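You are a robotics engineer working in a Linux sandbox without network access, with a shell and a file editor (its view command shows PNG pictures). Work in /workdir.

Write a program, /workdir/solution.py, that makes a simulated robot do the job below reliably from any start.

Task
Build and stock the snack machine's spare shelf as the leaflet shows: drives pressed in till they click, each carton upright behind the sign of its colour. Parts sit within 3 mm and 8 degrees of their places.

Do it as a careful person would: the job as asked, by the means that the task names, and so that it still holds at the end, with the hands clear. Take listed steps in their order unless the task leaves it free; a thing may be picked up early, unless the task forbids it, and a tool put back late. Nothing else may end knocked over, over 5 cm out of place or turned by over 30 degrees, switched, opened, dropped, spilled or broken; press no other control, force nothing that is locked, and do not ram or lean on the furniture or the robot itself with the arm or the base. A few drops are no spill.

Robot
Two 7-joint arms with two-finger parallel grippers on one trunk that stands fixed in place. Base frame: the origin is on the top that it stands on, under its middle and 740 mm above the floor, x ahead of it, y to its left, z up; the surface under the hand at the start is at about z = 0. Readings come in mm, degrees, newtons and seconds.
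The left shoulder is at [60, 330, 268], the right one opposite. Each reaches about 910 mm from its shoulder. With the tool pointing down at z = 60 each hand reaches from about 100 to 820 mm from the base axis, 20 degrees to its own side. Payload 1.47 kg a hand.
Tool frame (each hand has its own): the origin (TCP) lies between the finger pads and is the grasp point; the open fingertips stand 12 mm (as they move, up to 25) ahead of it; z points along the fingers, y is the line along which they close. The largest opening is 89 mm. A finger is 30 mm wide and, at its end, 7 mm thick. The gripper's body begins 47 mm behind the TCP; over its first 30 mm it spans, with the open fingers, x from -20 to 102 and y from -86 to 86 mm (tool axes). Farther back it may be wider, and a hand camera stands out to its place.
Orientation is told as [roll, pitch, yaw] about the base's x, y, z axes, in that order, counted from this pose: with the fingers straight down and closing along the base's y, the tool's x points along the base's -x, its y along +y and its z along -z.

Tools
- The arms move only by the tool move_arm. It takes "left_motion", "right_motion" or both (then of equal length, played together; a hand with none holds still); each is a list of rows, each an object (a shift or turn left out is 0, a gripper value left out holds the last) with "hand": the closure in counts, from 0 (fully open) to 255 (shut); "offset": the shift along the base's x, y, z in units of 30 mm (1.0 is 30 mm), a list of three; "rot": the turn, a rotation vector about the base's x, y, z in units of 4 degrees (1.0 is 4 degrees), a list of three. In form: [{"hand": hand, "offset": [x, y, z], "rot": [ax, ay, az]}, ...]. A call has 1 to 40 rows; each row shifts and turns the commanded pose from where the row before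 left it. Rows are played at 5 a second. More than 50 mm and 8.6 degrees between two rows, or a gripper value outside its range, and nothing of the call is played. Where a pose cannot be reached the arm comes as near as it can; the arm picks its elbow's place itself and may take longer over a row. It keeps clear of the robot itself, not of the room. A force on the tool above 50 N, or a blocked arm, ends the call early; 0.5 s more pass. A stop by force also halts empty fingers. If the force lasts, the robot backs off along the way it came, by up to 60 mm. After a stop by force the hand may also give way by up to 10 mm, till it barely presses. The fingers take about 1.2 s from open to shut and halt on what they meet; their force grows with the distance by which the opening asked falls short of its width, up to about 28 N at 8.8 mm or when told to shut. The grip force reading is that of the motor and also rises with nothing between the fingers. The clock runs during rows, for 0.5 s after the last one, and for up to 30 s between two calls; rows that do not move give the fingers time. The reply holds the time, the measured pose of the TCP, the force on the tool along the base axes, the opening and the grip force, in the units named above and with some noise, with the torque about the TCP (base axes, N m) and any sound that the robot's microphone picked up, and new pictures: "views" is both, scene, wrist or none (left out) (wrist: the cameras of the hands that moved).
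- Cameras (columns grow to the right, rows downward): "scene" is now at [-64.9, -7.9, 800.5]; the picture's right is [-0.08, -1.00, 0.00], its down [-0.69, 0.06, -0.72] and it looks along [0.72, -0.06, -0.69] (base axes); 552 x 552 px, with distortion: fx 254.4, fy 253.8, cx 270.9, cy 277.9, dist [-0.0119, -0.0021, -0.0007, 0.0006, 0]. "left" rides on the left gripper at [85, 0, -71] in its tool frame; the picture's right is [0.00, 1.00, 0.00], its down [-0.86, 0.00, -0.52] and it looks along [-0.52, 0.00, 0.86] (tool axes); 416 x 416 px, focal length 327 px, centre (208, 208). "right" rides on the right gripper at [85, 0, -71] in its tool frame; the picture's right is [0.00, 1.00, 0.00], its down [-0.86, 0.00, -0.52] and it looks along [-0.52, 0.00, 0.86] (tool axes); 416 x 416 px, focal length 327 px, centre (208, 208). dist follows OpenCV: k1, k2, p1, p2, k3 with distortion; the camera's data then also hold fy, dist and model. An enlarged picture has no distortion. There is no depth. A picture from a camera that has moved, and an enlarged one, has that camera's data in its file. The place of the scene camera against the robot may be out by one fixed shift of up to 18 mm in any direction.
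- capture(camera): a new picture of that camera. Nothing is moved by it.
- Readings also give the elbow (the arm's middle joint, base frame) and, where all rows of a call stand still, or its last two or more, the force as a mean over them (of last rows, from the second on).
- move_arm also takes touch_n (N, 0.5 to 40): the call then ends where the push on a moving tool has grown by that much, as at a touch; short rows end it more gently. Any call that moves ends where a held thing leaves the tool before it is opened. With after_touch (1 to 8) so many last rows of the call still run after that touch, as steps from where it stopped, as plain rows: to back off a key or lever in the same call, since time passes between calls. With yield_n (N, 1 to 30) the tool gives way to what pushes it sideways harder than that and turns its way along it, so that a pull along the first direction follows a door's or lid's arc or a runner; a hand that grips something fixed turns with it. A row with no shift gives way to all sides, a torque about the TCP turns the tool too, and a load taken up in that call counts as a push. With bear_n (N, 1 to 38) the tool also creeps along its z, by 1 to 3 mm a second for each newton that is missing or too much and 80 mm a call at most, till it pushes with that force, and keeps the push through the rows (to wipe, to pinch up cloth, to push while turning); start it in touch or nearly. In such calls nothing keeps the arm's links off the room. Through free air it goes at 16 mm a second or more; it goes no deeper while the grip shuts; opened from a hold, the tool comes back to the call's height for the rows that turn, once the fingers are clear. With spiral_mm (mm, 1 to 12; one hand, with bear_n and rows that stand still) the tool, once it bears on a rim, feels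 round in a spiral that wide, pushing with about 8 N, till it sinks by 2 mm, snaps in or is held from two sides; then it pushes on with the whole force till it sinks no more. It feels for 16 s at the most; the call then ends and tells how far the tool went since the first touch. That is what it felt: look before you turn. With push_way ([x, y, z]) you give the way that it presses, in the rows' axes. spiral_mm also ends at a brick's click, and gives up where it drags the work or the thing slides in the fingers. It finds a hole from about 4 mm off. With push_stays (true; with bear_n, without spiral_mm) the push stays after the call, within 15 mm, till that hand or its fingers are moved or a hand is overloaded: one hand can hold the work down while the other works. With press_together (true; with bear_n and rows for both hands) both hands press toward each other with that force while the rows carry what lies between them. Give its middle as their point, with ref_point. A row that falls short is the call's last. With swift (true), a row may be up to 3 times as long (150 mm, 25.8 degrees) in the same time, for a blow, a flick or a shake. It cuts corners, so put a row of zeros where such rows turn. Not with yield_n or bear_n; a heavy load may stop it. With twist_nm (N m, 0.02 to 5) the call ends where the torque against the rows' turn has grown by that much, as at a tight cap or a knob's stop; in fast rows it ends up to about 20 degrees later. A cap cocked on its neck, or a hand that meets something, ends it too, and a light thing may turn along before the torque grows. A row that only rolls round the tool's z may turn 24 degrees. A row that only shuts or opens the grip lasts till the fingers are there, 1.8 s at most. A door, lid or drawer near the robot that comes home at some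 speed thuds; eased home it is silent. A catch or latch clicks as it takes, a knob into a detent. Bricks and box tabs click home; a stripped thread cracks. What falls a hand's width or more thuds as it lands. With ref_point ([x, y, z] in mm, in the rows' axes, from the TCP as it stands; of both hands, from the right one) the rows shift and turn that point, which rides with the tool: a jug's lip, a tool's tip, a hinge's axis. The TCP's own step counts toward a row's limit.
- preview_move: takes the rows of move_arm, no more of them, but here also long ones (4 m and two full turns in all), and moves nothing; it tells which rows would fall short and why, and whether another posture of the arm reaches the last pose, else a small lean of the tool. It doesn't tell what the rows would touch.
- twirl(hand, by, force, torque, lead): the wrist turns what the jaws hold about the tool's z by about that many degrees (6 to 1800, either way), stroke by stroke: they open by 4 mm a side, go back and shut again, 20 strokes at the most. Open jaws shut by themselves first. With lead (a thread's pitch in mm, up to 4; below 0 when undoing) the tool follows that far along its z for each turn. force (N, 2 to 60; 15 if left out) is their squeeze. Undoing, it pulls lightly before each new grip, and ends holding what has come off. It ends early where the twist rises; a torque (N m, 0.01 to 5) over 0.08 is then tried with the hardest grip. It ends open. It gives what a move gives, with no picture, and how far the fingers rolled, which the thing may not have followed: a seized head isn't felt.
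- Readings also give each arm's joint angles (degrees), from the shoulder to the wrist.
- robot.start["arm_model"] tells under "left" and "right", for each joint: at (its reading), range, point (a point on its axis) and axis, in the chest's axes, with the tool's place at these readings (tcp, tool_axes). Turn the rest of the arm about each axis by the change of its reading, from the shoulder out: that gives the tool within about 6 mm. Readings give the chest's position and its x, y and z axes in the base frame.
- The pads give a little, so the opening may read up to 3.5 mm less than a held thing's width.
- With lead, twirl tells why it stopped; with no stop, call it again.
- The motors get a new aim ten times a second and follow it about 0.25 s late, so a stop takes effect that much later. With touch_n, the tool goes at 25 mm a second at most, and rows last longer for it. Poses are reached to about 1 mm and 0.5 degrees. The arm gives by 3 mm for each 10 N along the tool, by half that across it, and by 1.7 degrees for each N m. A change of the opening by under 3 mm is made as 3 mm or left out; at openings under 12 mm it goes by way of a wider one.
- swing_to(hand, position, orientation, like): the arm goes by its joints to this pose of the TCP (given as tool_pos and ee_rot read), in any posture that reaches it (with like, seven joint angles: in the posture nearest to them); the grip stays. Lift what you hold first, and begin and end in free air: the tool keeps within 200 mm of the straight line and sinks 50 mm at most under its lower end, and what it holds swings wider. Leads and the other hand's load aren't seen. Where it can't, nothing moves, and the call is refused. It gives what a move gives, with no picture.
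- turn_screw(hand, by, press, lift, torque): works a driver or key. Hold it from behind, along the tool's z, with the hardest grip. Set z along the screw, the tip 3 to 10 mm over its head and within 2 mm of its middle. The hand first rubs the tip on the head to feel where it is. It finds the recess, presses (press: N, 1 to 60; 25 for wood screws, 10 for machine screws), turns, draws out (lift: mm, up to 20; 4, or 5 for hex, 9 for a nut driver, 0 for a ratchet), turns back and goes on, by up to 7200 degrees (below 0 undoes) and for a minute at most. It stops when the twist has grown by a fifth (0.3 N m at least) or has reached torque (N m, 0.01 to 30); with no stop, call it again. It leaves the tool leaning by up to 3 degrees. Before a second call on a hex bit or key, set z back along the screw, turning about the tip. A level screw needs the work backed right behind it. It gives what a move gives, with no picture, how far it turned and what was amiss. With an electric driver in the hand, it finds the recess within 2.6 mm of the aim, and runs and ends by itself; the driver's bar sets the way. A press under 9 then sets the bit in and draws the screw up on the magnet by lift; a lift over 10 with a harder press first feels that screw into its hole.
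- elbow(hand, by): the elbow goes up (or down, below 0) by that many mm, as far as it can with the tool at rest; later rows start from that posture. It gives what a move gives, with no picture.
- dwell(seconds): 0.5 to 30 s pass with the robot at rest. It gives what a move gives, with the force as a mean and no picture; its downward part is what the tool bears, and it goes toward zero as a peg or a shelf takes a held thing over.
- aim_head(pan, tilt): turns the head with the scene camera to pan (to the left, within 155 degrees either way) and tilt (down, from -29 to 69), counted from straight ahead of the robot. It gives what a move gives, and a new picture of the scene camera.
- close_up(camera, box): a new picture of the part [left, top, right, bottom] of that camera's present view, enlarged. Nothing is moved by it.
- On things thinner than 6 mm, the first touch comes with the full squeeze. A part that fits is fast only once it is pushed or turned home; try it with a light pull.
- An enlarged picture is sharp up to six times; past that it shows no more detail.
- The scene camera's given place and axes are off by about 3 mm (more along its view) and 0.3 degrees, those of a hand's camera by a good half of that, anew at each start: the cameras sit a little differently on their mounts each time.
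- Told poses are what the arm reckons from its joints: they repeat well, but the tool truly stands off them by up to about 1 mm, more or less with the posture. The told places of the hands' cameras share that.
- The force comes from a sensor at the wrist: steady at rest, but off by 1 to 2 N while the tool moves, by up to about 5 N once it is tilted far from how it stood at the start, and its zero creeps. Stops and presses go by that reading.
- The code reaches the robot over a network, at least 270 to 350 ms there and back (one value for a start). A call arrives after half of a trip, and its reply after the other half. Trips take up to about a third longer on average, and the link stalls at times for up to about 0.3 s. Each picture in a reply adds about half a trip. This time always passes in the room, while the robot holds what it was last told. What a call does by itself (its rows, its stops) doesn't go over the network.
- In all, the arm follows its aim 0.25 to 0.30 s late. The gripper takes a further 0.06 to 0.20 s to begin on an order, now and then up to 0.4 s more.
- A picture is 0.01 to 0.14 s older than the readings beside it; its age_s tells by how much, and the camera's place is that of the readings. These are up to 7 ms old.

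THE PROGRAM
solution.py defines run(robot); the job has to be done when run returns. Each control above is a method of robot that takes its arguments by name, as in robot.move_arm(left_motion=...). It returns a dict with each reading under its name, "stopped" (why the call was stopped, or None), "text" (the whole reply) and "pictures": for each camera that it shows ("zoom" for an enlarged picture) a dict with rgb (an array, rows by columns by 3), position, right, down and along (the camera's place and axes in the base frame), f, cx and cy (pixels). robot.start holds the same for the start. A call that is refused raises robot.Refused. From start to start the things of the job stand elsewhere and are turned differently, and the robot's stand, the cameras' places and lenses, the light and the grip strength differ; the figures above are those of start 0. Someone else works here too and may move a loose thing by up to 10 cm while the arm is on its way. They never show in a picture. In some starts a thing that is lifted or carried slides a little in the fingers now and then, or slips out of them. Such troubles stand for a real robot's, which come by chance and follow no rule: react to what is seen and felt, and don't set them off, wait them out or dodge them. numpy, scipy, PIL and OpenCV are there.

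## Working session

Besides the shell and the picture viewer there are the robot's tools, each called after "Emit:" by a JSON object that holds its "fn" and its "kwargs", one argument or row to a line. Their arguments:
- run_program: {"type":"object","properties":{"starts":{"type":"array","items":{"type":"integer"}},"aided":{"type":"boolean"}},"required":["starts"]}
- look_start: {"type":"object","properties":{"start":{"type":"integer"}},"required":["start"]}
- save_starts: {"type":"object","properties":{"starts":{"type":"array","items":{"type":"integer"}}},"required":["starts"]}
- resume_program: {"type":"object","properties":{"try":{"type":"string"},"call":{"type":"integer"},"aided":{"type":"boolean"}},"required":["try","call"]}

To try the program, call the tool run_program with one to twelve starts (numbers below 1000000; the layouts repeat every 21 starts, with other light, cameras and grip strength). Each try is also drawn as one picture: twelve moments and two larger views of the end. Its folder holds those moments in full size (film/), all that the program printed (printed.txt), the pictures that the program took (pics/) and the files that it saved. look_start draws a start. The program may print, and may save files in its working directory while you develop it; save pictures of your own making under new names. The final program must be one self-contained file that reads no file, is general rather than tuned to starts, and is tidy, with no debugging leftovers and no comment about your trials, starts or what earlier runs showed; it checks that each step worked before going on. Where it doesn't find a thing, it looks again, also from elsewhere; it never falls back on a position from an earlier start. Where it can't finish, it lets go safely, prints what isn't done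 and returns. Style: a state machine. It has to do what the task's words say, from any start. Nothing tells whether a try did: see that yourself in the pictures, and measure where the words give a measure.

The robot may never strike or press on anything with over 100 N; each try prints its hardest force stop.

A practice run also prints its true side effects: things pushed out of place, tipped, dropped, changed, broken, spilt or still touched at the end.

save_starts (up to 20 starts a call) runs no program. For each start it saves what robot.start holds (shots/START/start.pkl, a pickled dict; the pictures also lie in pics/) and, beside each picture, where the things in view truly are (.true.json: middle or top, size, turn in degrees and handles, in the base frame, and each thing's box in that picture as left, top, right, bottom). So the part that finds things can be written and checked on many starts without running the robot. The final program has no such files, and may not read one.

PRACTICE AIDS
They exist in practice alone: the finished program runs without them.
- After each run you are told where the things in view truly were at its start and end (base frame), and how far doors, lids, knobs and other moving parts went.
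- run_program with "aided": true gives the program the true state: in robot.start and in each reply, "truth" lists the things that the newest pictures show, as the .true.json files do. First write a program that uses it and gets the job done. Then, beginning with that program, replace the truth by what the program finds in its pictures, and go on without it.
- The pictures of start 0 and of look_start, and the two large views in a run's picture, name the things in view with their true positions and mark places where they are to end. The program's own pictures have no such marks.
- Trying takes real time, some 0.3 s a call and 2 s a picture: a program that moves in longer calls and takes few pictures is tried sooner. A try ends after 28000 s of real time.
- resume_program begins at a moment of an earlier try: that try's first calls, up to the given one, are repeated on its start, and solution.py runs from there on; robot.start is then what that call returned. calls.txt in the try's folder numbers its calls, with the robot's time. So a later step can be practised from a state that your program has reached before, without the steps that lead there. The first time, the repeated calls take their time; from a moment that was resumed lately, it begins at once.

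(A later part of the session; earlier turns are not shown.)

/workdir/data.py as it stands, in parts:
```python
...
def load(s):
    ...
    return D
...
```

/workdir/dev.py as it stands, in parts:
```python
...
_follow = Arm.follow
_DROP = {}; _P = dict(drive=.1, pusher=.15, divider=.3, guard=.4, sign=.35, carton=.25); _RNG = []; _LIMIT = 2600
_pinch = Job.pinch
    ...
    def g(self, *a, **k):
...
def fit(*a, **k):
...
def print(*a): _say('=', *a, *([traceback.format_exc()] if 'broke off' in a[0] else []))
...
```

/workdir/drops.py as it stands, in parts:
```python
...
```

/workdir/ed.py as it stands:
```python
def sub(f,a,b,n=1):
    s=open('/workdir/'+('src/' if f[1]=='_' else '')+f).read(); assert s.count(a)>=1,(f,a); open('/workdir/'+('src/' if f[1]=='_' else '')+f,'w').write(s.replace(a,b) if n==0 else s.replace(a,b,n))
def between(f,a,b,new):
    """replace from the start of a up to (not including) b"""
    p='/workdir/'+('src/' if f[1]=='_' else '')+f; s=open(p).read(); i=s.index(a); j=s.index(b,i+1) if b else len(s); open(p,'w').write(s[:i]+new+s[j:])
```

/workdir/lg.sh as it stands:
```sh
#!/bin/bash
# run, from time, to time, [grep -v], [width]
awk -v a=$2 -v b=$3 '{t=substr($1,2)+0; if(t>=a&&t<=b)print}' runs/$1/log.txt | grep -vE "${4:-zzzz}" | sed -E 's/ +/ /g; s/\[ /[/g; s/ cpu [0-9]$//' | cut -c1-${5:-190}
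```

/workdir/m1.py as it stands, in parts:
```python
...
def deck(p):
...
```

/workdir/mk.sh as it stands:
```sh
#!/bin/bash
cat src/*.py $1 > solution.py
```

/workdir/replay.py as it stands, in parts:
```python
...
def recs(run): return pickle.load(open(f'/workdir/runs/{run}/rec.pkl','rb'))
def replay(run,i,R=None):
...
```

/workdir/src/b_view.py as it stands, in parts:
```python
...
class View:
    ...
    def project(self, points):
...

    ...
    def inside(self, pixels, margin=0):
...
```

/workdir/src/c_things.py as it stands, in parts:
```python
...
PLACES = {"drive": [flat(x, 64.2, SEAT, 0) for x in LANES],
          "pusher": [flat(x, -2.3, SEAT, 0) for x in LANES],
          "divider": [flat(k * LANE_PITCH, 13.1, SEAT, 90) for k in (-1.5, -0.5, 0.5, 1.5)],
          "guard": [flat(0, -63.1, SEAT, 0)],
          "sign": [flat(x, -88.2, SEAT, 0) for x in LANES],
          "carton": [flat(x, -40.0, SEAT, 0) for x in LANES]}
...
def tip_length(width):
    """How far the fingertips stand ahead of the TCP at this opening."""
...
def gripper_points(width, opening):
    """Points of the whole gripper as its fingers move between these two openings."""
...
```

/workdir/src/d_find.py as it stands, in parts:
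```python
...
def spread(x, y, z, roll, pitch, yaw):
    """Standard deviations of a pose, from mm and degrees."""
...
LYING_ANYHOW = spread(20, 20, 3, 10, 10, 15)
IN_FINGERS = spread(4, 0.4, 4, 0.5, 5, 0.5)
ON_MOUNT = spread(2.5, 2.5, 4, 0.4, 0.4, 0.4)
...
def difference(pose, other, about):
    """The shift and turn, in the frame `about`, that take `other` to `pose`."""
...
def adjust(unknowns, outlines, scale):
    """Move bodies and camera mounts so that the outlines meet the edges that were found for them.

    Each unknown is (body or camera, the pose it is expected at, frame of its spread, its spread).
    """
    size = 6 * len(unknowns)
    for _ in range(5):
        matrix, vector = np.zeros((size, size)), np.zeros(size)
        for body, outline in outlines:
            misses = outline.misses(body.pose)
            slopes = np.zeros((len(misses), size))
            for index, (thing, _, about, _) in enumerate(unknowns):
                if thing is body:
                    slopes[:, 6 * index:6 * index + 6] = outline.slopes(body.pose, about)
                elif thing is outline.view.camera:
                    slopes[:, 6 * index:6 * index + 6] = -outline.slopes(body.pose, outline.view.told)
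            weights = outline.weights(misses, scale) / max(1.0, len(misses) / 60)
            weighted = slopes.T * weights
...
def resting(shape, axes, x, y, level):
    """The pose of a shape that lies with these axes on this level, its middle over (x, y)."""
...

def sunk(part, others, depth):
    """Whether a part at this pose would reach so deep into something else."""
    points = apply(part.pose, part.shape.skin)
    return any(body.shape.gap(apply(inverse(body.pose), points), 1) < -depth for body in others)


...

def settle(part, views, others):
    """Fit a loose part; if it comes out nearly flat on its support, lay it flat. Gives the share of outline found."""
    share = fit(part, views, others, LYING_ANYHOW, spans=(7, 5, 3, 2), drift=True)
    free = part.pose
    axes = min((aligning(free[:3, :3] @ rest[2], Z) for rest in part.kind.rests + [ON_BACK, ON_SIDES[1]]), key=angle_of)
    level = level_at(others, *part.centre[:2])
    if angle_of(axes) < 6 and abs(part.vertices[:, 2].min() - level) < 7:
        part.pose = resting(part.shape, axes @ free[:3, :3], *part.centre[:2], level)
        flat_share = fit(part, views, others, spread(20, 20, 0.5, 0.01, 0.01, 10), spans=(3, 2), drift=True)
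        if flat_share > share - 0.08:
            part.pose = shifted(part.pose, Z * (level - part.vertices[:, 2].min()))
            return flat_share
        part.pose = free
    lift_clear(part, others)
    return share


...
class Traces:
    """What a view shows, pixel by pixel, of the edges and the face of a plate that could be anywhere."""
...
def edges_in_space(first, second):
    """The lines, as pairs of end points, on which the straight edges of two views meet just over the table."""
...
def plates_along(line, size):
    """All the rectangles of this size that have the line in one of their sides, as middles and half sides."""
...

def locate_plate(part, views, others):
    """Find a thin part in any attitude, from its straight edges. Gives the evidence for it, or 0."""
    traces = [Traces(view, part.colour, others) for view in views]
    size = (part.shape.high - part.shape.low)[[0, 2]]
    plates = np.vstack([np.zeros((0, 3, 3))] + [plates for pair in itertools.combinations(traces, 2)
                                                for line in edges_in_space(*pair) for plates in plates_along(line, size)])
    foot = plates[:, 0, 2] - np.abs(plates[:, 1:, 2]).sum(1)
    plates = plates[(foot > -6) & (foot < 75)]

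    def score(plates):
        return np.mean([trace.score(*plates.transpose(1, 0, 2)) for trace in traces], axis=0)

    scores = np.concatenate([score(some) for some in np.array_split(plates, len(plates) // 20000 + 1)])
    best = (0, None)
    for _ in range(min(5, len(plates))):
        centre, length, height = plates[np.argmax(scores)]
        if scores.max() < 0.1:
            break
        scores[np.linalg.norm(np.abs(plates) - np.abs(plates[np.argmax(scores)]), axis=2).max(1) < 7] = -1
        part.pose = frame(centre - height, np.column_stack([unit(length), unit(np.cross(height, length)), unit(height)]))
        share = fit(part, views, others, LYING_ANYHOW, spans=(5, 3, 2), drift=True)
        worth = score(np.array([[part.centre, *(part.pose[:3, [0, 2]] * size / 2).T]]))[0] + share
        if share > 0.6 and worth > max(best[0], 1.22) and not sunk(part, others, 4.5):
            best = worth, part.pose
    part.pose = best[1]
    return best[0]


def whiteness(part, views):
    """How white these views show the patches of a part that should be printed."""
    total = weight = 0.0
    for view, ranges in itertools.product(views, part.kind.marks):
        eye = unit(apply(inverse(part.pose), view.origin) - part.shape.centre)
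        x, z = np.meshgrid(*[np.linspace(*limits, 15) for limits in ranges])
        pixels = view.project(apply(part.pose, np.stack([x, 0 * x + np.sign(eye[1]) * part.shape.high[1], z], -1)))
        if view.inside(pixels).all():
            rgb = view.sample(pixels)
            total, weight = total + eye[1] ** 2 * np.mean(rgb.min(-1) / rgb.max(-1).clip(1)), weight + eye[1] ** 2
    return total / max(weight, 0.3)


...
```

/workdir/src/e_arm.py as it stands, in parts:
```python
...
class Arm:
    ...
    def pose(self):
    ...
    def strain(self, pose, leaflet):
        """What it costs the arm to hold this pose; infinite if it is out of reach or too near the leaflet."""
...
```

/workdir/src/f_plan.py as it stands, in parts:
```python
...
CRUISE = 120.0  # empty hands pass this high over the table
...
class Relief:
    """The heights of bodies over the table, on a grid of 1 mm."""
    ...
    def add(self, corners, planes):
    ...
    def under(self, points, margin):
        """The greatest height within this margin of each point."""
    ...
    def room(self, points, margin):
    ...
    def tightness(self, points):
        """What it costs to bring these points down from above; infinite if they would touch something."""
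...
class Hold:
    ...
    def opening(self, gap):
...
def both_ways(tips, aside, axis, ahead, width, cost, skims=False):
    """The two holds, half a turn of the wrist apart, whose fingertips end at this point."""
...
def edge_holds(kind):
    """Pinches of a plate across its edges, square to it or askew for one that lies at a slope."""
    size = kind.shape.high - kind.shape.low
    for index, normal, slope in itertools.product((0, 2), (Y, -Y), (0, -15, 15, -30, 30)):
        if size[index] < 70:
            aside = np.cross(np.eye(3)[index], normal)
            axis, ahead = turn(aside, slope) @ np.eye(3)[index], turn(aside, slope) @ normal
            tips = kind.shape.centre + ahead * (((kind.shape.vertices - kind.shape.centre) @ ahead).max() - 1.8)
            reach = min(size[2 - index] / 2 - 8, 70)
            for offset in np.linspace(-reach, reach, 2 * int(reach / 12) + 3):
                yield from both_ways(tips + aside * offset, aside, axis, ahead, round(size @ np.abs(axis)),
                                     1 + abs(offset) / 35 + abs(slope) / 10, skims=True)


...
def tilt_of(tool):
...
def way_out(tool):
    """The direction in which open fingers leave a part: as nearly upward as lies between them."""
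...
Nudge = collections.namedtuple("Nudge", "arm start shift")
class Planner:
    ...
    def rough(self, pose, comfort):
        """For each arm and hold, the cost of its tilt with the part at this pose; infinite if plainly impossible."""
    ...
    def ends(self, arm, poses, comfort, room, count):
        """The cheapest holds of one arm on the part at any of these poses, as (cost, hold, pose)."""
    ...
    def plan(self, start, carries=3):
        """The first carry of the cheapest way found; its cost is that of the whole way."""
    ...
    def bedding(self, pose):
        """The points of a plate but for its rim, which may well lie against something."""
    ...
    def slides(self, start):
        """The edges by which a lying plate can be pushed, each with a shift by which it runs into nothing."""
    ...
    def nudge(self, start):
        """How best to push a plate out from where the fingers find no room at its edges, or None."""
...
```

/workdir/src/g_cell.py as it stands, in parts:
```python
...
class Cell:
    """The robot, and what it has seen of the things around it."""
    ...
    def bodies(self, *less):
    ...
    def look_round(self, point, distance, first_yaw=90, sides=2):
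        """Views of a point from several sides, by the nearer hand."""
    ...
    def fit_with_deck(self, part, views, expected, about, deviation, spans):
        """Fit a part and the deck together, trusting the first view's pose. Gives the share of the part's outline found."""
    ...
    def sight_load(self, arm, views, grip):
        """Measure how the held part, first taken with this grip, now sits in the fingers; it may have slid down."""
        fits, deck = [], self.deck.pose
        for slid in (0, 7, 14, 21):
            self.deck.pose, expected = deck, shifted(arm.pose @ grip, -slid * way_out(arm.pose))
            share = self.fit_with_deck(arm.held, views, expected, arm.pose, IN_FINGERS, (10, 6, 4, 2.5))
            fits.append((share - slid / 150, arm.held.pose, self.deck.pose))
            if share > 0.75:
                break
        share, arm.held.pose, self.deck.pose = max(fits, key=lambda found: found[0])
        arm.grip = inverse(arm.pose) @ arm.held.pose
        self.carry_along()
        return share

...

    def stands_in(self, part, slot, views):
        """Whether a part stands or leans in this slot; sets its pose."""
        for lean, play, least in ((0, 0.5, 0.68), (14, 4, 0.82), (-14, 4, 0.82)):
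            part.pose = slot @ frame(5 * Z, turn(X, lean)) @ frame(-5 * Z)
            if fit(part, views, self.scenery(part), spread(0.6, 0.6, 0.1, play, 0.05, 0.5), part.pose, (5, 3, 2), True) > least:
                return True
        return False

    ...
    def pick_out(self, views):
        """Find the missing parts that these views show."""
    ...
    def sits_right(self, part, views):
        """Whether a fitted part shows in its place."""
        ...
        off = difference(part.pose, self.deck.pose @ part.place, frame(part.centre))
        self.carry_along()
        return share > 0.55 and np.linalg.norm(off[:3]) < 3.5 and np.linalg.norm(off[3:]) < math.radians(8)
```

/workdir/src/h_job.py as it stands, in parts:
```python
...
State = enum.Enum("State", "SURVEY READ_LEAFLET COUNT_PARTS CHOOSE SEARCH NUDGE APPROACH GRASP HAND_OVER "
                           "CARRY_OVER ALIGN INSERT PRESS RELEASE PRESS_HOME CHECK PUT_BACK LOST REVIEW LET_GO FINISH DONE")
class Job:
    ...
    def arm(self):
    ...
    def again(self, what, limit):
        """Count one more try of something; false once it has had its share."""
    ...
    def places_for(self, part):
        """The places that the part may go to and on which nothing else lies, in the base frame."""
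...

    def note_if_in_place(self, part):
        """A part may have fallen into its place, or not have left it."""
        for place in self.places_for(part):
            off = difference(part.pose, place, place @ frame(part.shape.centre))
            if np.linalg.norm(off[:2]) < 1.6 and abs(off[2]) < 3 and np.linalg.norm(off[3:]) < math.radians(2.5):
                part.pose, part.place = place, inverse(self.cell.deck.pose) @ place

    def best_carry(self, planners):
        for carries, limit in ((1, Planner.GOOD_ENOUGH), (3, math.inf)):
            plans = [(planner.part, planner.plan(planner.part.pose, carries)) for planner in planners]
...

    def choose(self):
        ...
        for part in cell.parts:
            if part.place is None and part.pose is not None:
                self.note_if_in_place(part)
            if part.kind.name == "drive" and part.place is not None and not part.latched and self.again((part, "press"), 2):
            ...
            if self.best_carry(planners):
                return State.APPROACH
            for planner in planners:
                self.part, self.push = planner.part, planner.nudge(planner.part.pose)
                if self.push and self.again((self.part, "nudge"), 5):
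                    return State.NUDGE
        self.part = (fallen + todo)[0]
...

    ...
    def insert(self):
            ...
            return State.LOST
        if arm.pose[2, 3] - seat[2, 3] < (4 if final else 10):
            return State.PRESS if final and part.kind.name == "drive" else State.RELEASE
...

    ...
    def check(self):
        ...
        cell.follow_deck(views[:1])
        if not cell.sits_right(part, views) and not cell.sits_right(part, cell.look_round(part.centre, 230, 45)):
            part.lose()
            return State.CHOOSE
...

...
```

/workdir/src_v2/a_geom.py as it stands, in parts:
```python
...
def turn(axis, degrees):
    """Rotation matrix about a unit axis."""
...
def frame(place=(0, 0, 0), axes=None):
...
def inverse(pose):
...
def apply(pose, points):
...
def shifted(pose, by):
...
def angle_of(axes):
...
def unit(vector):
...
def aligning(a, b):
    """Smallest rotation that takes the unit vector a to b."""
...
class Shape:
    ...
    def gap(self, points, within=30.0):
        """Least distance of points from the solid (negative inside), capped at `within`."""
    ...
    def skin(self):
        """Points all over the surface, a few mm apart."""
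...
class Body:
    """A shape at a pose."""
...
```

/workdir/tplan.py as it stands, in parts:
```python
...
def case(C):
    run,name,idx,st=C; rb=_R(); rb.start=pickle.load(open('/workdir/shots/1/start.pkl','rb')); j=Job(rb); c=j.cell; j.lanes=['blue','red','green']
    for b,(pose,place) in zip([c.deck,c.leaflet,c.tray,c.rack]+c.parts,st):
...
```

```bash
cd /workdir; python - <<'E'
from ed import *
between('d_find.py','def sunk(','def settle(','''def clearance(part, others):
    """How far a part is from the nearest other body, up to 6 mm; negative if it reaches into one."""
    points = apply(part.pose, part.shape.skin)
    return min(body.shape.gap(apply(inverse(body.pose), points), 6) for body in others)


def lift_clear(part, others):
    """Raise a part by the little that it seems to reach into what it lies on."""
    for rise in (0, 1, 2, 3):
        if clearance(Body(part.shape, shifted(part.pose, rise * Z)), others) > -0.3:
            part.pose = shifted(part.pose, rise * Z)
            break


''')
between('d_find.py','def locate_plate(','def whiteness(','''def locate_plate(part, views, others, slots):
    """Find a thin part in any attitude from its straight edges, or else in one of these slots. Sets its pose, or None."""
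    traces = [Traces(view, part.colour, others) for view in views]
    size = (part.shape.high - part.shape.low)[[0, 2]]
    plates = np.vstack([np.zeros((0, 3, 3))] + [plates for pair in itertools.combinations(traces, 2)
                                                for line in edges_in_space(*pair) for plates in plates_along(line, size)])
    foot = plates[:, 0, 2] - np.abs(plates[:, 1:, 2]).sum(1)
    plates = plates[(foot > -6) & (foot < 75)]

    def score(plates):
        return np.mean([trace.score(*plates.transpose(1, 0, 2)) for trace in traces], axis=0)

    guesses = [(slot, IN_SLOT, 0.45) for slot in slots]
    scores = np.concatenate([score(some) for some in np.array_split(plates, len(plates) // 20000 + 1)])
    while len(guesses) < 5 + len(slots) and scores.max(initial=0) > 0.1:
        centre, length, height = plates[np.argmax(scores)]
        scores[np.linalg.norm(np.abs(plates) - np.abs(plates[np.argmax(scores)]), axis=2).max(1) < 7] = -1
        axes = np.column_stack([unit(length), unit(np.cross(height, length)), unit(height)])
        guesses.append((frame(centre - height, axes), LYING_ANYHOW, 1.22))
    best = (0, None)
    for part.pose, deviation, least in guesses:
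        share = fit(part, views, others, deviation, spans=(5, 3, 2), drift=True)
        worth = score(np.array([[part.centre, *(part.pose[:3, [0, 2]] * size / 2).T]]))[0] + share
        if share > 0.6 and worth > least and worth - least / 2 > best[0] and -4.5 < clearance(part, others) < 4.5:
            best = worth - least / 2, part.pose
    part.pose = best[1]


''')
sub('d_find.py','IN_FINGERS =','IN_SLOT = spread(1.5, 0.7, 2, 4, 2, 1)\nIN_FINGERS =')
between('g_cell.py','        fits, deck = [], self.deck.pose\n        for slid','        share, arm.held.pose, self.deck.pose = max','''        fits, deck = [], self.deck.pose
        guesses = [(arm.held.pose, (4, 3, 2.5), 0.03)]
        guesses += [(shifted(arm.pose @ grip, -slid * way_out(arm.pose)), (10, 6, 4, 2.5), -slid / 150) for slid in (0, 7, 14, 21)]
        for expected, spans, favour in guesses:
            self.deck.pose = deck
            share = self.fit_with_deck(arm.held, views, expected, arm.pose, IN_FINGERS, spans)
            fits.append((share + favour, arm.held.pose, self.deck.pose))
            if max(found[0] for found in fits) > (0.75 if len(fits) > 1 else 0.98):
                break
''')
sub('g_cell.py','''                locate_plate(part, views, others)
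''','''                locate_plate(part, views, others, self.slots_under(part))
''')
sub('g_cell.py','''    def stands_in(self''','''    def slots_under(self, part):
        """The slots of the deck into which a missing part may have fallen."""
        slots = [] if part.last_seen is None else [self.deck.pose @ place for place in PLACES[part.kind.name]]
        return [slot for slot in slots if math.dist(slot[:2, 3], part.last_seen[:2]) < 35
                and all(np.linalg.norm(body.pose[:3, 3] - slot[:3, 3]) > 8 for body in self.bodies())]

    def stands_in(self''')
sub('g_cell.py','''        return share > 0.55 and np.linalg.norm(off[:3]) < 3.5 and np.linalg.norm(off[3:]) < math.radians(8)''','''        end_up = abs(off[2]) + abs(off[4]) * part.shape.high[0]
        return share > 0.55 and np.linalg.norm(off[:3]) < 3.5 and np.linalg.norm(off[3:]) < math.radians(8) and end_up < 5.5''')
sub('f_plan.py','''            reach = min(size[2 - index] / 2 - 8, 70)
            for offset in np.linspace(-reach, reach, 2 * int(reach / 12) + 3):
                yield from both_ways(tips + aside * offset, aside, axis, ahead, round(size @ np.abs(axis)),
                                     1 + abs(offset) / 35 + abs(slope) / 10, skims=True)''','''            half = size[2 - index] / 2
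            for offset in [*np.linspace(8 - half, half - 8, 2 * int((half - 8) / 12) + 3), half + 2, -half - 2]:
                if abs(offset) < 100:
                    cost = 1 + abs(offset) / 35 + abs(slope) / 10 + 1.5 * (abs(offset) > half)
                    yield from both_ways(tips + aside * offset, aside, axis, ahead, round(size @ np.abs(axis)), cost, True)''')
sub('h_job.py','''        if arm.pose[2, 3] - seat[2, 3] < (4 if final else 10):''','''        if arm.pose[2, 3] - seat[2, 3] < (10 if not final else 2 if part.kind.thin else 4):''')
sub('h_job.py','''        if not cell.sits_right(part, views) and not cell.sits_right(part, cell.look_round(part.centre, 230, 45)):
''','''        if not cell.sits_right(part, views) and (self.witness and self.again((part, "check"), 1)
                                                 or not cell.sits_right(part, cell.look_round(part.centre, 230, 45))):
''')
between('h_job.py','    def note_if_in_place','    def best_carry','''    def note_if_in_place(self, part):
        """A part may have fallen into its place, or not have left it."""
        for place in self.places_for(part):
            off = difference(part.pose, place, place @ frame(part.shape.centre))
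            if np.linalg.norm(off[:2]) < 2 and abs(off[2]) < 3 and np.linalg.norm(off[3:]) < math.radians(5):
                part.pose, part.place = place, inverse(self.cell.deck.pose) @ place
        return part.place is not None

''')
sub('h_job.py','if part.place is None and part.pose is not None:\n                self.note','if part.place is None and part.pose is not None and not part.kind.thin:\n                self.note')
sub('h_job.py','''                return State.APPROACH
            for planner in planners:
''','''                return State.APPROACH
            if any(self.note_if_in_place(part) for part in group):
                return State.CHOOSE
            for planner in planners:
''')
E
grep -n "sunk\|locate_plate" src/*.py; ./mk.sh dev.py; cat mkcases.py; python - <<'E'
from sheet import *
from tplan import case
R=recs('019_start39'); st=[(p,pl) for p,pl,_ in R[89]['state']]
j,c,_=case(('','',0,st)); p=next(q for q in c.parts if q.name=='red sign'); pl=j.planner(p); t=pl.plan(p.pose,3)
print(p.centre,t and (t.cost,t.hold.tool[:3,3],t.take_opening,bool(t.relay)),pl.nudge(p.pose))
for i in (75,76,91,151,153):
    c,_,vs,r=replay('019_start35',i); p=next(q for q in c.parts if q.pose is None); p.last_seen=np.array([582.4,-121.8,25]); c.pick_out(vs); print(i,p.pose is not None and (p.centre,p.pose[2,:3].round(2).tolist()))
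E
```

```text
src/d_find.py:327:def locate_plate(part, views, others, slots):
src/g_cell.py:323:                locate_plate(part, views, others, self.slots_under(part))
from sheet import *
out={}; cache={}
for k,(run,name,i) in enumerate(drops(sys.argv[1])):
    R=cache.get(run) or recs(run); cache[run]=R
    c,_,vs,r=replay(run,i,R)
    p=next(p for p in c.parts if p.name==name and p.pose is None); idx=c.parts.index(p); allp=c.parts
    c.parts=[q for q in c.parts if q.pose is not None or q is p]; c.pick_out(vs)
    if p.pose is not None: out[k]=(run,name,idx,[(b.pose,getattr(b,'place',None)) for b in [c.deck,c.leaflet,c.tray,c.rack]+allp])
pickle.dump(out,open(f'cases{sys.argv[1]}.pkl','wb'))Traceback (most recent call last):
  File "<stdin>", line 4, in <module>
  File "<string>", line 2099, in planner
  File "<string>", line 2100, in <lambda>
  File "<string>", line 198, in centre
  File "<string>", line 43, in apply
TypeError: 'NoneType' object is not subscriptable
```

```bash
cd /workdir; cat > tcase.py <<'E'
from sheet import *
from tplan import case
def planned(run,i,name):
    R=recs(run); st=[(p,pl) for p,pl,_ in R[i]['state']]
    rb=type('R',(),{})(); rb.start=pickle.load(open('/workdir/shots/1/start.pkl','rb')); idx=[q.name for q in Cell(rb).parts].index(name) if isinstance(name,str) else name
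    j,c,p=case(('','',idx,st)); return j,c,p,j.planner(p)
E
python - <<'E'
from tcase import *
j,c,p,pl=planned('019_start39',90,'red sign'); t=pl.plan(p.pose,3)
print(p.centre,t and (t.cost,t.hold.tool[:3,3],t.take_opening,bool(t.relay)),pl.nudge(p.pose))
for i in (75,76,91,151,153):
    c,_,vs,r=replay('019_start35',i); p=next(q for q in c.parts if q.pose is None); p.last_seen=np.array([582.4,-121.8,25]); c.pick_out(vs); print(i,p.pose is not None and (p.centre,p.pose[2,:3].round(2).tolist()))
E
```

```text
Traceback (most recent call last):
  File "<stdin>", line 2, in <module>
  File "/workdir/tcase.py", line 6, in planned
    j,c,p=case(('','',idx,st)); return j,c,p,j.planner(p)
                                             ~~~~~~~~~^^^
  File "<string>", line 2099, in planner
  File "<string>", line 2100, in <lambda>
  File "<string>", line 198, in centre
  File "<string>", line 43, in apply
TypeError: 'NoneType' object is not subscriptable
```

```bash
cd /workdir; python - <<'E'
from tcase import *
j,c,p,pl=planned('019_start39',92,'red sign'); t=pl.plan(p.pose,3)
print(p.centre,t and (t.cost,t.hold.tool[:3,3],t.take_opening,bool(t.relay)),pl.nudge(p.pose))
for i in (75,76,91,151,153):
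    c,_,vs,r=replay('019_start35',i); p=next(q for q in c.parts if q.pose is None); p.last_seen=np.array([582.4,-121.8,25]); c.pick_out(vs); print(i,p.pose is not None and (p.centre,p.pose[2,:3].round(2).tolist()))
E
```

```text
[ 462.9 -198.3    7.1] None None
75 (array([ 582.5, -121.6,   30.5]), [-0.0, 0.01, 1.0])
76 (array([ 582.6, -121.7,   27.8]), [0.04, 0.01, 1.0])
91 (array([ 314.9, -545.6,   47.2]), [0.68, 0.73, 0.08])
151 (array([ 583.2, -122.3,   30.6]), [-0.0, -0.01, 1.0])
153 False
```

```bash
cd /workdir; python - <<'E'
from ed import *
sub('d_find.py','IN_SLOT = spread(1.5, 0.7, 2, 4, 2, 1)','IN_SLOT = spread(1.5, 1.5, 2, 3, 3, 1)')
sub('d_find.py','guesses = [(slot, IN_SLOT, 0.45) for slot in slots]','guesses = [(slot @ frame(axes=turn(X, lean)), IN_SLOT, 0.45) for slot in slots for lean in (0, 6, -6)]')
sub('d_find.py','''    while len(guesses) < 5 + len(slots) and scores.max(initial=0) > 0.1:
''','''    for _ in range(5):
        if scores.max(initial=0) < 0.1:
            break
''')
sub('d_find.py','worth - least / 2 > best[0] and -4.5 < clearance(part, others) < 4.5:','worth - least / 2 > best[0] and is_borne(part, others):')
sub('d_find.py','def lift_clear(','''def is_borne(part, others):
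    """Whether a part could lie so: not deep in anything, and with something to rest on under its middle or either side."""
    points = apply(part.pose, part.shape.skin)
    feet = np.float32(points[points[:, 2] - Relief(others).under(points, 4) < 5, :2])
    return (len(feet) > 0 and cv2.pointPolygonTest(cv2.convexHull(feet), part.centre[:2], True) > -10
            and clearance(part, others) > -4.5)


def lift_clear(''')
E
./mk.sh dev.py; python - <<'E'
from tcase import *
for i in (75,76,91,151,153):
    c,_,vs,r=replay('019_start35',i); p=next(q for q in c.parts if q.pose is None); p.last_seen=np.array([582.4,-121.8,25]); c.pick_out(vs); print(i,p.pose is not None and (p.centre,p.pose[2,:3].round(2).tolist()))
j,c,p,pl=planned('019_start39',92,'red sign')
print(len(pl.goals),p.pose[:3,:3].round(2).tolist())
ro=pl.rough(p.pose,35).min(0)
for h,r in zip(pl.holds,ro):
    tool=p.pose@h.tool
    if h.skims and tilt_of(tool)<25 and h.tool[0,0]+h.tool[2,0]>0:
        pts=apply(tool,gripper_points(h.width,h.opening(4))); g=pts[:,2]-pl.relief.under(pts,1); k=g.argmin()
        print(h.width,h.tool[[0,2],3],'t%.0f'%tilt_of(tool),r<9,'%.1f'%g[k],pts[k],end=' | ')
E
```

```text
75 (array([ 582.6, -121.6,   30.5]), [-0.0, 0.01, 1.0])
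76 (array([ 582.9, -122.3,   29.6]), [0.0, 0.0, 1.0])
91 False
151 (array([ 583.2, -122.3,   30.6]), [-0.0, -0.0, 1.0])
153 (array([ 583.5, -124.6,   30.2]), [0.0, -0.13, 0.99])
2 [[-0.7, 0.07, -0.71], [0.71, 0.21, -0.67], [0.1, -0.98, -0.19]]
50 [0. 8.] t13 False -6.4 [ 435.4 -179.1    9.7] | 50 [ 0. 14.] t13 True -6.5 [ 435.1 -179.5    9.6] | 50 [ 0. 20.] t13 False -7.1 [ 473.6 -239.     0.9] | 50 [ 0. 30.] t13 False -9.9 [ 463.7 -242.6   -1.9] | 50 [ 0. -2.] t13 False -23.9 [ 462.1 -154.1   16.8] | 49 [-4.4  8. ] t24 False -11.9 [ 481.1 -225.6  -11.9] | 49 [-4.4 14. ] t24 False -13.0 [ 476.8 -229.6  -13. ] | 49 [-4.4 20. ] t24 False -14.2 [ 472.5 -233.6  -14.2] | 49 [-4.4 30. ] t24 False -24.1 [ 465.4 -240.4  -16.1] | 49 [-4.4 -2. ] t24 False -20.0 [ 461.2 -154.2   20.7] | 49 [4.4 8. ] t14 False -21.0 [ 438.6 -178.4   -4.9] | 49 [ 4.4 14. ] t14 False -21.5 [ 431.4 -179.5   -5.4] | 49 [ 4.4 20. ] t14 False -21.2 [ 437.9 -179.1   -5.1] | 49 [ 4.4 30. ] t14 False -21.4 [ 431.7 -179.2   -5.3] | 49 [ 4.4 -2. ] t14 False -38.5 [ 465.3 -153.3    2.2] | 28 [17. 14.] t13 False -4.9 [ 465.9 -181.8   11.2] | 28 [ 8.5 14. ] t13 True -5.0 [ 466.3 -182.2   11.1] | 28 [ 0. 14.] t13 False -5.0 [ 466.6 -182.5   11.1] | 28 [-8.5 14. ] t13 False -4.8 [ 470.3 -182.5   11.3] | 28 [-17.  14.] t13 False -8.4 [ 466.6 -238.7   -0.4] | 28 [-27.  14.] t13 False -9.4 [ 473.5 -245.8   -1.4] | 28 [27. 14.] t13 False -23.7 [ 454.1 -153.1   17. ] | 28 [17.   8.4] t7 False -13.5 [ 476.7 -181.3    2.6] | 28 [8.5 8.4] t7 False -14.1 [ 485.5 -184.5    1.9] | 28 [0.  8.4] t7 False -14.2 [ 485.9 -184.9    1.9] | 28 [-8.5  8.4] t7 False -14.3 [ 486.2 -185.3    1.8] | 28 [-17.    8.4] t7 False -14.2 [ 486.2 -185.2    1.9] | 28 [-27.    8.4] t7 False -7.5 [ 481.9 -237.9    0.5] | 28 [27.   8.4] t7 False -34.0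 [ 453.6 -152.     6.7] | 26 [17.   4.7] t20 False -25.1 [ 467.8 -155.3   15.6] | 26 [8.5 4.7] t20 False -22.8 [ 478.1 -182.8   -6.7] | 26 [0.  4.7] t20 False -22.9 [ 478.3 -183.    -6.8] | 26 [-8.5  4.7] t20 False -22.9 [ 478.6 -183.3   -6.8] | 26 [-17.    4.7] t20 False -22.9 [ 478.8 -183.5   -6.8] | 26 [-27.    4.7] t20 False -11.0 [ 506.6 -211.9  -11. ] | 26 [27.   4.7] t20 False -42.9 [ 448.2 -152.2   -2.2] | 
```

```bash
cd /workdir; python - <<'E'
from ed import *
between('f_plan.py','    def slides(self, start):',None,'''    def slides(self, start):
        """Pushes by which a lying plate runs into nothing, as (where the fingertips start, their shift, the plate's poses).

        Pushed in the middle of an edge it slides; pushed near a corner it swings about its other end.
        """
        shape, least = self.part.shape, min(self.relief.room(self.bedding(start), 1), 0) - 2
        for (edge, along), share, slant in itertools.product(((X, Z), (-X, Z), (Z, X), (-Z, X)), (0, 0.7, -0.7),
                                                             (0, -8, 8, -20, 20, -40, 40)):
            point, pivot = apply(start, shape.centre + (shape.high - shape.centre) * [edge + share * along, -share * along])
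            way, poses = turn(Z, slant) @ unit(start[:3, :3] @ -edge * (1, 1, 0)), []
            for distance in range(5, 46 if share or abs(slant) > 20 else 151, 5):
                swing = aligning(unit((point - pivot) * (1, 1, 0)), unit((point + way * distance - pivot) * (1, 1, 0)))
                poses.append((frame(pivot - swing @ pivot, swing) if share else frame(way * distance)) @ start)
                points = self.bedding(poses[-1])
                points = points[(points - pivot) @ unit(point - pivot) > 8] if share else points
                if self.relief.room(points, 1) < least or not 330 < points[:, 0].mean() < 650:
                    break
                if distance % 15 == 0:
                    yield point - way * (20 + abs(slant) / 8) - Z * shape.high[1], way * (distance + 5), (poses[-1], poses[-3])

    def ease_at(self, pose):
        """The cost of taking a plate that has come to lie level at about this pose."""
        shape, level = self.part.shape, aligning(pose[:3, 1] * np.sign(pose[2, 1]), Z) @ pose[:3, :3]
        pose = resting(shape, level, *apply(pose, shape.centre)[:2], 0)
        pose = shifted(pose, -Z * self.relief.room(self.bedding(pose), 1))
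        return min((end[0] for arm in self.arms for end in self.ends(arm, [pose], 35, self.taking, 2)), default=math.inf)

    def push_from(self, tips, shift):
        """The nudge for the fingertips to go from here by this shift, if a hand can make it."""
        for arm, side in itertools.product(self.arms[::1 if tips[1] > 0 else -1], (1, -1)):
            first = frame(tips + Z * tip_length(0), np.column_stack([side * unit(shift), np.cross(side * unit(shift), Z), -Z]))
            points = np.vstack([apply(shifted(first, shift * share), gripper_points(0, 0)) for share in np.linspace(0, 1, 8)])
            if (self.relief.room(points, 1) > -1.5 and self.relief.room(points[points[:, 2] > tips[2] + 20], 5) > 2
                    and all(arm.strain(shifted(first, by), self.leaflet) < 3 for by in (0 * Z, shift, CRUISE * Z))):
                return Nudge(arm, first, shift)
        return None

    def nudge(self, start):
        """How best to push a plate out from where the fingers find no room at its edges, or None."""
        options = []
        for tips, shift, (after, short) in self.slides(start) if self.part.kind.thin and abs(start[2, 1]) > 0.85 else ():
            push, length = self.push_from(tips, shift), np.linalg.norm(shift)
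            if push:
                cost = self.ease_at(after)
                cost += min(2, self.ease_at(short) - cost) + angle_of(inverse(start) @ after) / 30 if cost < math.inf else 0
                options.append((min(cost + length / 70, 20 - length / 70), push))
        return min(options, key=lambda option: option[0])[1] if options else None
''')
E
./mk.sh dev.py; time python - <<'E'
from tcase import *
j,c,p,pl=planned('019_start39',92,'red sign'); t0=time.time(); n=pl.nudge(p.pose); print(n and (n.arm.side,n.start[:3,3],n.shift),time.time()-t0)
C=pickle.load(open('cases013.pkl','rb'))
for k in (21,29,41,53,61):
    j,c,p=case(C[k]); pl=j.planner(p); t0=time.time(); t=pl.plan(p.pose,3); n=pl.nudge(p.pose); print(k,p.centre,bool(t),n and (n.arm.side,n.start[:3,3],n.shift),round(time.time()-t0))
E
```

```text
Traceback (most recent call last):
  File "<stdin>", line 2, in <module>
  File "<string>", line 1636, in nudge
  File "<string>", line 1611, in slides
  File "<string>", line 1314, in room
ValueError: zero-size array to reduction operation minimum which has no identity

real	0m1.606s
user	0m1.636s
sys	0m0.125s
```

```bash
cd /workdir; python - <<'E'
from ed import *
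sub('f_plan.py','''        for (edge, along), share, slant in itertools.product(((X, Z), (-X, Z), (Z, X), (-Z, X)), (0, 0.7, -0.7),
                                                             (0, -8, 8, -20, 20, -40, 40)):
            point, pivot = apply(start, shape.centre + (shape.high - shape.centre) * [edge + share * along, -share * along])
''','''        spots = [(X, 0), (-X, 0), *itertools.product((Z, -Z), (0, 0.7, -0.7))]
        for (edge, share), slant in itertools.product(spots, (0, -8, 8, -20, 20, -40, 40)):
            point, pivot = apply(start, shape.centre + (shape.high - shape.centre) * [edge + share * X, -share * X])
''')
sub('f_plan.py','''                points = self.bedding(poses[-1])
                points = points[(points - pivot) @ unit(point - pivot) > 8] if share else points
''','''                points = self.bedding(poses[-1])[shape.skin[:, 0] * share >= 0]
''')
sub('f_plan.py','near a corner it swings','near the end of a long edge it swings')
E
./mk.sh dev.py; time python - <<'E'
from tcase import *
j,c,p,pl=planned('019_start39',92,'red sign'); t0=time.time(); n=pl.nudge(p.pose); print(n and (n.arm.side,n.start[:3,3],n.shift),time.time()-t0)
C=pickle.load(open('cases013.pkl','rb'))
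for k in (21,29,41,53,61):
    j,c,p=case(C[k]); pl=j.planner(p); t0=time.time(); t=pl.plan(p.pose,3); n=pl.nudge(p.pose); print(k,p.centre,bool(t),n and (n.arm.side,n.start[:3,3],n.shift),round(time.time()-t0))
E
```

```text
('right', array([ 440.1, -221.6,   25.5]), array([20. ,  1.1,  0. ])) 1.392798900604248
21 [518.6 -39.6  16.1] False None 1
29 [ 399.4 -215.6   14.3] False ('right', array([ 314.4, -216.9,   35.9]), array([20. ,  0.3,  0. ])) 1
41 [ 420.  -234.5   10.2] False ('right', array([ 333.9, -226. ,   32.3]), array([ 46.8, -17.6,   0. ])) 2
53 [ 427.3 -224.6    9.9] False None 2
61 [ 576.9 -279.9   15.4] True ('right', array([ 544.7, -245.7,   39.1]), array([17.9, -9. ,  0. ])) 14
real	0m23.369s
user	0m23.370s
sys	0m0.189s
```

```bash
cd /workdir; python - <<'E'
from tcase import *
C=pickle.load(open('cases013.pkl','rb'))
j,c,p=case(C[53]); pl=j.planner(p); print(p.pose[:3,:3].round(2).tolist(),pl.relief.room(pl.bedding(p.pose),1)); seen=set()
for tips,shift,_ in pl.slides(p.pose):
    if tips.round().tobytes() in seen: continue
    seen.add(tips.round().tobytes()); o=[]
    for side in (1,-1):
        first=frame(tips + Z * tip_length(0), np.column_stack([side * unit(shift), np.cross(side * unit(shift), Z), -Z]))
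        pts=np.vstack([apply(shifted(first, shift * share), gripper_points(0, 0)) for share in np.linspace(0, 1, 8)])
        o.append((round(pl.relief.room(pts,1),1),round(pl.relief.room(pts[pts[:,2]>tips[2]+20],5),1),round(np.linalg.det(first))))
    print(tips,shift,o)
E
```

```text
[[1.0, 0.01, 0.07], [-0.07, -0.02, 1.0], [0.01, -1.0, -0.02]] 0.22339457092625814
[ 512.1 -230.3    8.9] [-20.    1.3   0. ] [(0.9, 1.5, 1), (0.9, 1.5, 1)]
[ 512.7 -233.3    8.9] [-19.6   4.1   0. ] [(0.9, -0.2, 1), (0.9, -0.2, 1)]
[ 513.1 -227.5    8.9] [-19.9  -1.4   0. ] [(4.8, 1.5, 1), (4.8, 1.5, 1)]
[ 513.8 -222.7    8.9] [-19.2  -5.6   0. ] [(0.9, -0.1, 1), (0.9, -0.1, 1)]
[ 512.4 -214.2    8.9] [-16.2 -11.8   0. ] [(-0.8, -3.7, 1), (-0.8, -3.7, 1)]
[ 342.5 -218.9    7.8] [20.  -1.3  0. ] [(3.1, -2.2, 1), (3.1, -2.2, 1)]
[ 341.9 -215.9    7.8] [19.6 -4.1  0. ] [(1.9, -1.6, 1), (1.9, -1.6, 1)]
[ 341.5 -221.7    7.8] [19.9  1.4  0. ] [(7.8, -0.2, 1), (7.8, -0.2, 1)]
[ 341.9 -211.1    7.8] [18.3 -8.1  0. ] [(2.5, -0.3, 1), (2.5, -0.3, 1)]
[ 344.4 -202.9    7.8] [ 14.4 -13.9   0. ] [(2.7, -0.3, 1), (2.7, -0.3, 1)]
[ 430.3 -180.7    7.9] [ -1.3 -20.    0. ] [(-46.8, -24.6, 1), (-46.8, -24.6, 1)]
[ 433.2 -180.1    7.9] [ -4.1 -19.6   0. ] [(-46.8, -24.6, 1), (-46.8, -24.6, 1)]
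[ 427.4 -179.7    7.9] [  1.4 -19.9   0. ] [(-46.8, -24.6, 1), (-46.8, -24.6, 1)]
[ 438.  -180.1    7.9] [ -8.1 -18.3   0. ] [(-46.8, -24.6, 1), (-46.8, -24.6, 1)]
[ 422.7 -179.     7.9] [  5.6 -19.2   0. ] [(-46.8, -24.6, 1), (-46.8, -24.6, 1)]
[ 446.3 -182.6    7.9] [-13.9 -14.4   0. ] [(-46.8, -24.6, 1), (-46.8, -24.6, 1)]
[ 414.2 -180.5    7.9] [ 11.8 -16.2   0. ] [(-46.8, -24.6, 1), (-46.8, -24.6, 1)]
[ 475.7 -183.8    8.3] [ -1.3 -20.    0. ] [(-46.4, -24.2, 1), (-46.4, -24.2, 1)]
[ 478.6 -183.2    8.3] [ -4.1 -19.6   0. ] [(-46.4, -24.2, 1), (-46.4, -24.2, 1)]
[ 472.8 -182.8    8.3] [  1.4 -19.9   0. ] [(-46.4, -24.2, 1), (-46.4, -24.2, 1)]
[ 483.4 -183.1    8.3] [ -8.1 -18.3   0. ] [(-46.4, -24.2, 1), (-46.4, -24.2, 1)]
[ 468.1 -182.1    8.3] [  5.6 -19.2   0. ] [(-46.4, -24.2, 1), (-46.4, -24.2, 1)]
[ 491.7 -185.7    8.3] [-13.9 -14.4   0. ] [(-46.4, -24.2, 1), (-46.4, -24.2, 1)]
[ 459.6 -183.5    8.3] [ 11.8 -16.2   0. ] [(-46.4, -24.2, 1), (-46.4, -24.2, 1)]
[ 384.9 -177.6    7.5] [ -1.3 -20.    0. ] [(-47.2, -25.0, 1), (-47.2, -25.0, 1)]
[ 387.9 -177.     7.5] [ -4.1 -19.6   0. ] [(-47.2, -25.0, 1), (-47.2, -25.0, 1)]
[ 382.  -176.7    7.5] [  1.4 -19.9   0. ] [(-47.2, -25.0, 1), (-47.2, -25.0, 1)]
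[ 392.6 -177.     7.5] [ -8.1 -18.3   0. ] [(-47.2, -25.0, 1), (-47.2, -25.0, 1)]
[ 377.3 -176.     7.5] [  5.6 -19.2   0. ] [(-47.2, -25.0, 1), (-47.2, -25.0, 1)]
[ 400.9 -179.6    7.5] [-13.9 -14.4   0. ] [(-47.2, -25.0, 1), (-47.2, -25.0, 1)]
[ 368.8 -177.4    7.5] [ 11.8 -16.2   0. ] [(-47.2, -25.0, 1), (-47.2, -25.0, 1)]
```

```bash
cd /workdir; python - <<'E'
from ed import *
between('f_plan.py','    def push_from(self',None,'''    def pushes(self, tips, shift):
        """The nudges by which the fingertips can go from here by this shift, each with its cost."""
        for arm, side in itertools.product(self.arms[::1 if tips[1] > 0 else -1], (1, -1)):
            first = frame(tips + Z * tip_length(0), np.column_stack([side * unit(shift), np.cross(side * unit(shift), Z), -Z]))
            points = np.vstack([apply(shifted(first, shift * share), gripper_points(0, 0)) for share in np.linspace(0, 1, 8)])
            cost = 2 * self.relief.tightness(points[points[:, 2] > tips[2] + 20])
            if (cost < math.inf and self.relief.room(points, 1) > -1.5
                    and all(arm.strain(shifted(first, by), self.leaflet) < 3 for by in (0 * Z, shift, CRUISE * Z))):
                yield cost, Nudge(arm, first, shift)

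    def nudge(self, start):
        """How best to push a plate out from where the fingers find no room at its edges, or None."""
        options = []
        for tips, shift, (after, short) in self.slides(start) if self.part.kind.thin and abs(start[2, 1]) > 0.85 else ():
            for price, push in itertools.islice(self.pushes(tips, shift), 1):
                cost, length = self.ease_at(after), np.linalg.norm(shift)
                cost += min(2, self.ease_at(short) - cost) + angle_of(inverse(start) @ after) / 30 if cost < math.inf else 0
                options.append((price + min(cost + length / 70, 20 - length / 70), push))
        return min(options, key=lambda option: option[0])[1] if options else None
''')
E
./mk.sh dev.py; time python - <<'E'
from tcase import *
j,c,p,pl=planned('019_start39',92,'red sign'); t0=time.time(); n=pl.nudge(p.pose); print(n and (n.arm.side,n.start[:3,3],n.shift),time.time()-t0)
C=pickle.load(open('cases013.pkl','rb'))
for k in (29,41,53):
    j,c,p=case(C[k]); pl=j.planner(p); t0=time.time(); n=pl.nudge(p.pose); print(k,p.centre,n and (n.arm.side,n.start[:3,3],n.shift),round(time.time()-t0))
E
./lg.sh 019_start35 1849 2600 "confirm r.*True|follow_deck|sight_load|ALIGN > INS|CARRY_OVER >|RELEASE >|CHECK >|APPROACH >|touch|INSERT >|in its place|CHOOSE > SEARCH|SEARCH > |LOST >|slipped|sits_right.*True" 150 | sed 's/ tcp.*//' | tail -22; ./lg.sh 019_start35 100 260 "confirm r|follow_deck|sight_load" 170 | grep -B7 -A6 "PRESS_HOME" | head -24
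```

```text
('right', array([ 440.1, -221.6,   25.5]), array([20. ,  1.1,  0. ])) 2.4649569988250732
29 [ 399.4 -215.6   14.3] ('right', array([ 484.4, -214.3,   38.5]), array([-65.,  -1.,   0.])) 1
41 [ 420.  -234.5   10.2] ('right', array([ 333.9, -226. ,   32.3]), array([ 46.8, -17.6,   0. ])) 2
53 [ 427.3 -224.6    9.9] ('right', array([ 513.8, -222.7,   33.3]), array([-91.3, -26.4,   0. ])) 3
[2236 #844] CHOOSE > APPROACH blue sign [714.2 -305.2 9.1] right to place [689.8 -148.9 6.7] cost 5.1 w3 open 31/13 tilt 5/0
[2244 #847] confirm r251 blue sign False 0.47 [714.2 -305.2 9.1] moved [-4.2 -4.4 4.8 -0.4 -5.3 -0.9] | none near
[2260 #854] refresh r252 found | missing blue sign
[2281 #862] refresh r254 found | missing blue sign
[2302 #871] refresh r257 found | missing blue sign
[2320 #877] refresh r260 found | missing blue sign
[2341 #885] refresh r263 found | missing blue sign
[2359 #891] refresh r265 found | missing blue sign
[2376 #897] refresh r266 found | missing blue sign
[2396 #904] refresh r268 found | missing blue sign
[2419 #913] refresh r271 found | missing blue sign
[2437 #919] refresh r274 found | missing blue sign
[2458 #926] refresh r277 found | missing blue sign
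[2477 #932] refresh r279 found | missing blue sign
[2477 #932] CHOOSE > APPROACH red sign [600. -461.4 22. ] right to place [677.1 -64.8 6.7] cost 5.8 w3 open 31/13 tilt 0/0
[2498 #939] GRASP > CARRY_OVER width 2.9 F [0.3 -0.1 -1. ] grip 25.1
[2501 #940] ! move_arm None | thud
[2504 #942] INJECTED drop red sign row 4 of 26 [609.8 -409.8 134.6]
[2522 #949] refresh r281 found red sign [686.1 -462.4 2.9] [0.01, -1.0, 0.04] | missing blue sign
[2522 #949] CHOOSE > APPROACH red sign [686.1 -462.4 2.9] right to relay [510. 0. 129.3] cost 9.1 w28 open 44/40 tilt 3/45
[2546 #956] GRASP > HAND_OVER width 28.2 F [0.3 -0.1 -0.5] grip 28.2
[2564 #962] HAND_OVER > CARRY_OVER width 2.9 F [-0.1 -0.1 -0.4] grip 24.7
real	0m9.264s
user	0m9.294s
sys	0m0.160s
```

```bash
cd /workdir; python - <<'E'
from ed import *
between('g_cell.py','    def slots_under(self','    def stands_in(self','''    def open_slots(self, part, views):
        """The slots of the deck, well seen in these views, into which a thin part may have fallen."""
        return [slot for slot in (self.deck.pose @ place for place in PLACES[part.kind.name])
                if sum(view.inside(view.project(apply(slot, part.shape.vertices))).all() for view in views) > 1
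                and all(np.linalg.norm(body.pose[:3, 3] - slot[:3, 3]) > 8 for body in self.bodies())]

''')
sub('g_cell.py','self.slots_under(part)','self.open_slots(part, views)')
E
grep -B12 -A3 "PRESS_HOME >" runs/019_start35/log.txt | grep -v "follow_deck" | sed -E 's/ +/ /g' | cut -c1-170; grep -h "PRESS > " runs/019*/log.txt | cut -c1-100; grep -h "PRESSED" runs/019*/log.txt | cut -c1-200
```

```text
[254 #110] INSERT > PRESS off seat [ 0.3 -0.4 0.7] F [-0.2 -0.2 0.5] cpu 0
[257 #111] touch left at [ 538.7 -171.1 44.5] short [-0.2 0. 31.5] F [-0.3 0.2 1. ] T [-0.05, 0.01, -0.01]
[257 #111] PRESS > RELEASE off seat [ 0.1 -0.4 0.7] F [-0.3 0.2 1. ] cpu 0
[261 #113] RELEASE > CHECK cpu 0
[262 #115] sits_right r33 drive True 0.95 off [-0.2 -0.2 0.2 0.5 0.1 0.3] | err [ 0.2 0.5 -1.9] tilt 0 yaw 99.0
[262 #115] = drive is in its place
[262 #115] CHECK > CHOOSE cpu 1
[262 #115] CHOOSE > PRESS_HOME cpu 0
[277 #119] touch right at [ 538.5 -171.4 71.9] short [-0. -0.5 6.9] F [ 0.1 -0.2 0.4] T [-0.01, 0.01, -0.01]
[279 #120] ! move_arm stopped in row 9 (right hand): the force on the tool changed by as much as was asked; the commanded pose now lies on the | snap
[279 #120] touch right at [ 539.2 -170.8 70.5] short [ 0.7 0.6 34.6] F [-0.9 -0.3 1.9] T [0.02, 0.02, 0.0]
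[281 #121] PRESS_HOME > CHOOSE cpu 0
[281 #121] CHOOSE > APPROACH pusher [529.7 245.5 39.1] left to place [591.3 -76.7 6.6] cost 1.2 w5 open 21/17 tilt 0/0 tcp [ 19.2 -17.6 58.5] cpu 1
[291 #125] confirm r34 pusher True 0.99 [529.8 246. 39.1] moved [ 0.1 0.5 -0.3 0. 0. -0.1] | err [0.9 0.9 0.1] tilt 0 yaw 5.0
[291 #125] APPROACH > GRASP cpu 0
[124 #50] PRESS > RELEASE off seat [ 0.6  0.  -0.8] F [ 0.9 -0.5 -1.7] cpu 0
[161 #71] PRESS > RELEASE off seat [ 0.6 -0.6 -0.2] F [ 0.3 -0.8 -2.2] cpu 0
[246 #114] PRESS > RELEASE off seat [ 0.7 -0.3 -0.6] F [ 1.  -0.7 -2.1] cpu 0
[134 #52] PRESS > RELEASE off seat [ 0.2 -0.5 -0.4] F [ 0.5 -1.  -1.7] cpu 0
[176 #73] PRESS > RELEASE off seat [ 0.  -0.2 -0.3] F [ 1.3 -0.2 -1.7] cpu 0
[257 #111] PRESS > RELEASE off seat [ 0.1 -0.4  0.7] F [-0.3  0.2  1. ] cpu 0
[133 #52] PRESS > RELEASE off seat [ 0.6 -0.4 -0.4] F [ 2.  -1.  -0.9] cpu 0
[185 #78] PRESS > RELEASE off seat [-0.2  0.1 -0.1] F [ 0.5 -0.3 -1.4] cpu 0
[226 #100] PRESS > RELEASE off seat [-0.  -0.1  0.1] F [ 0.3 -0.8 -2.7] cpu 0
```

```bash
cd /workdir; sed -i 's/_P = dict(drive=.1, pusher=.15, divider=.3, guard=.4, sign=.35, carton=.25)/_P = dict(drive=.08, pusher=.15, divider=.35, guard=.45, sign=.45, carton=.25)/' dev.py; ./mk.sh dev.py; python -c "import solution"
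```

```text
(no output)
```

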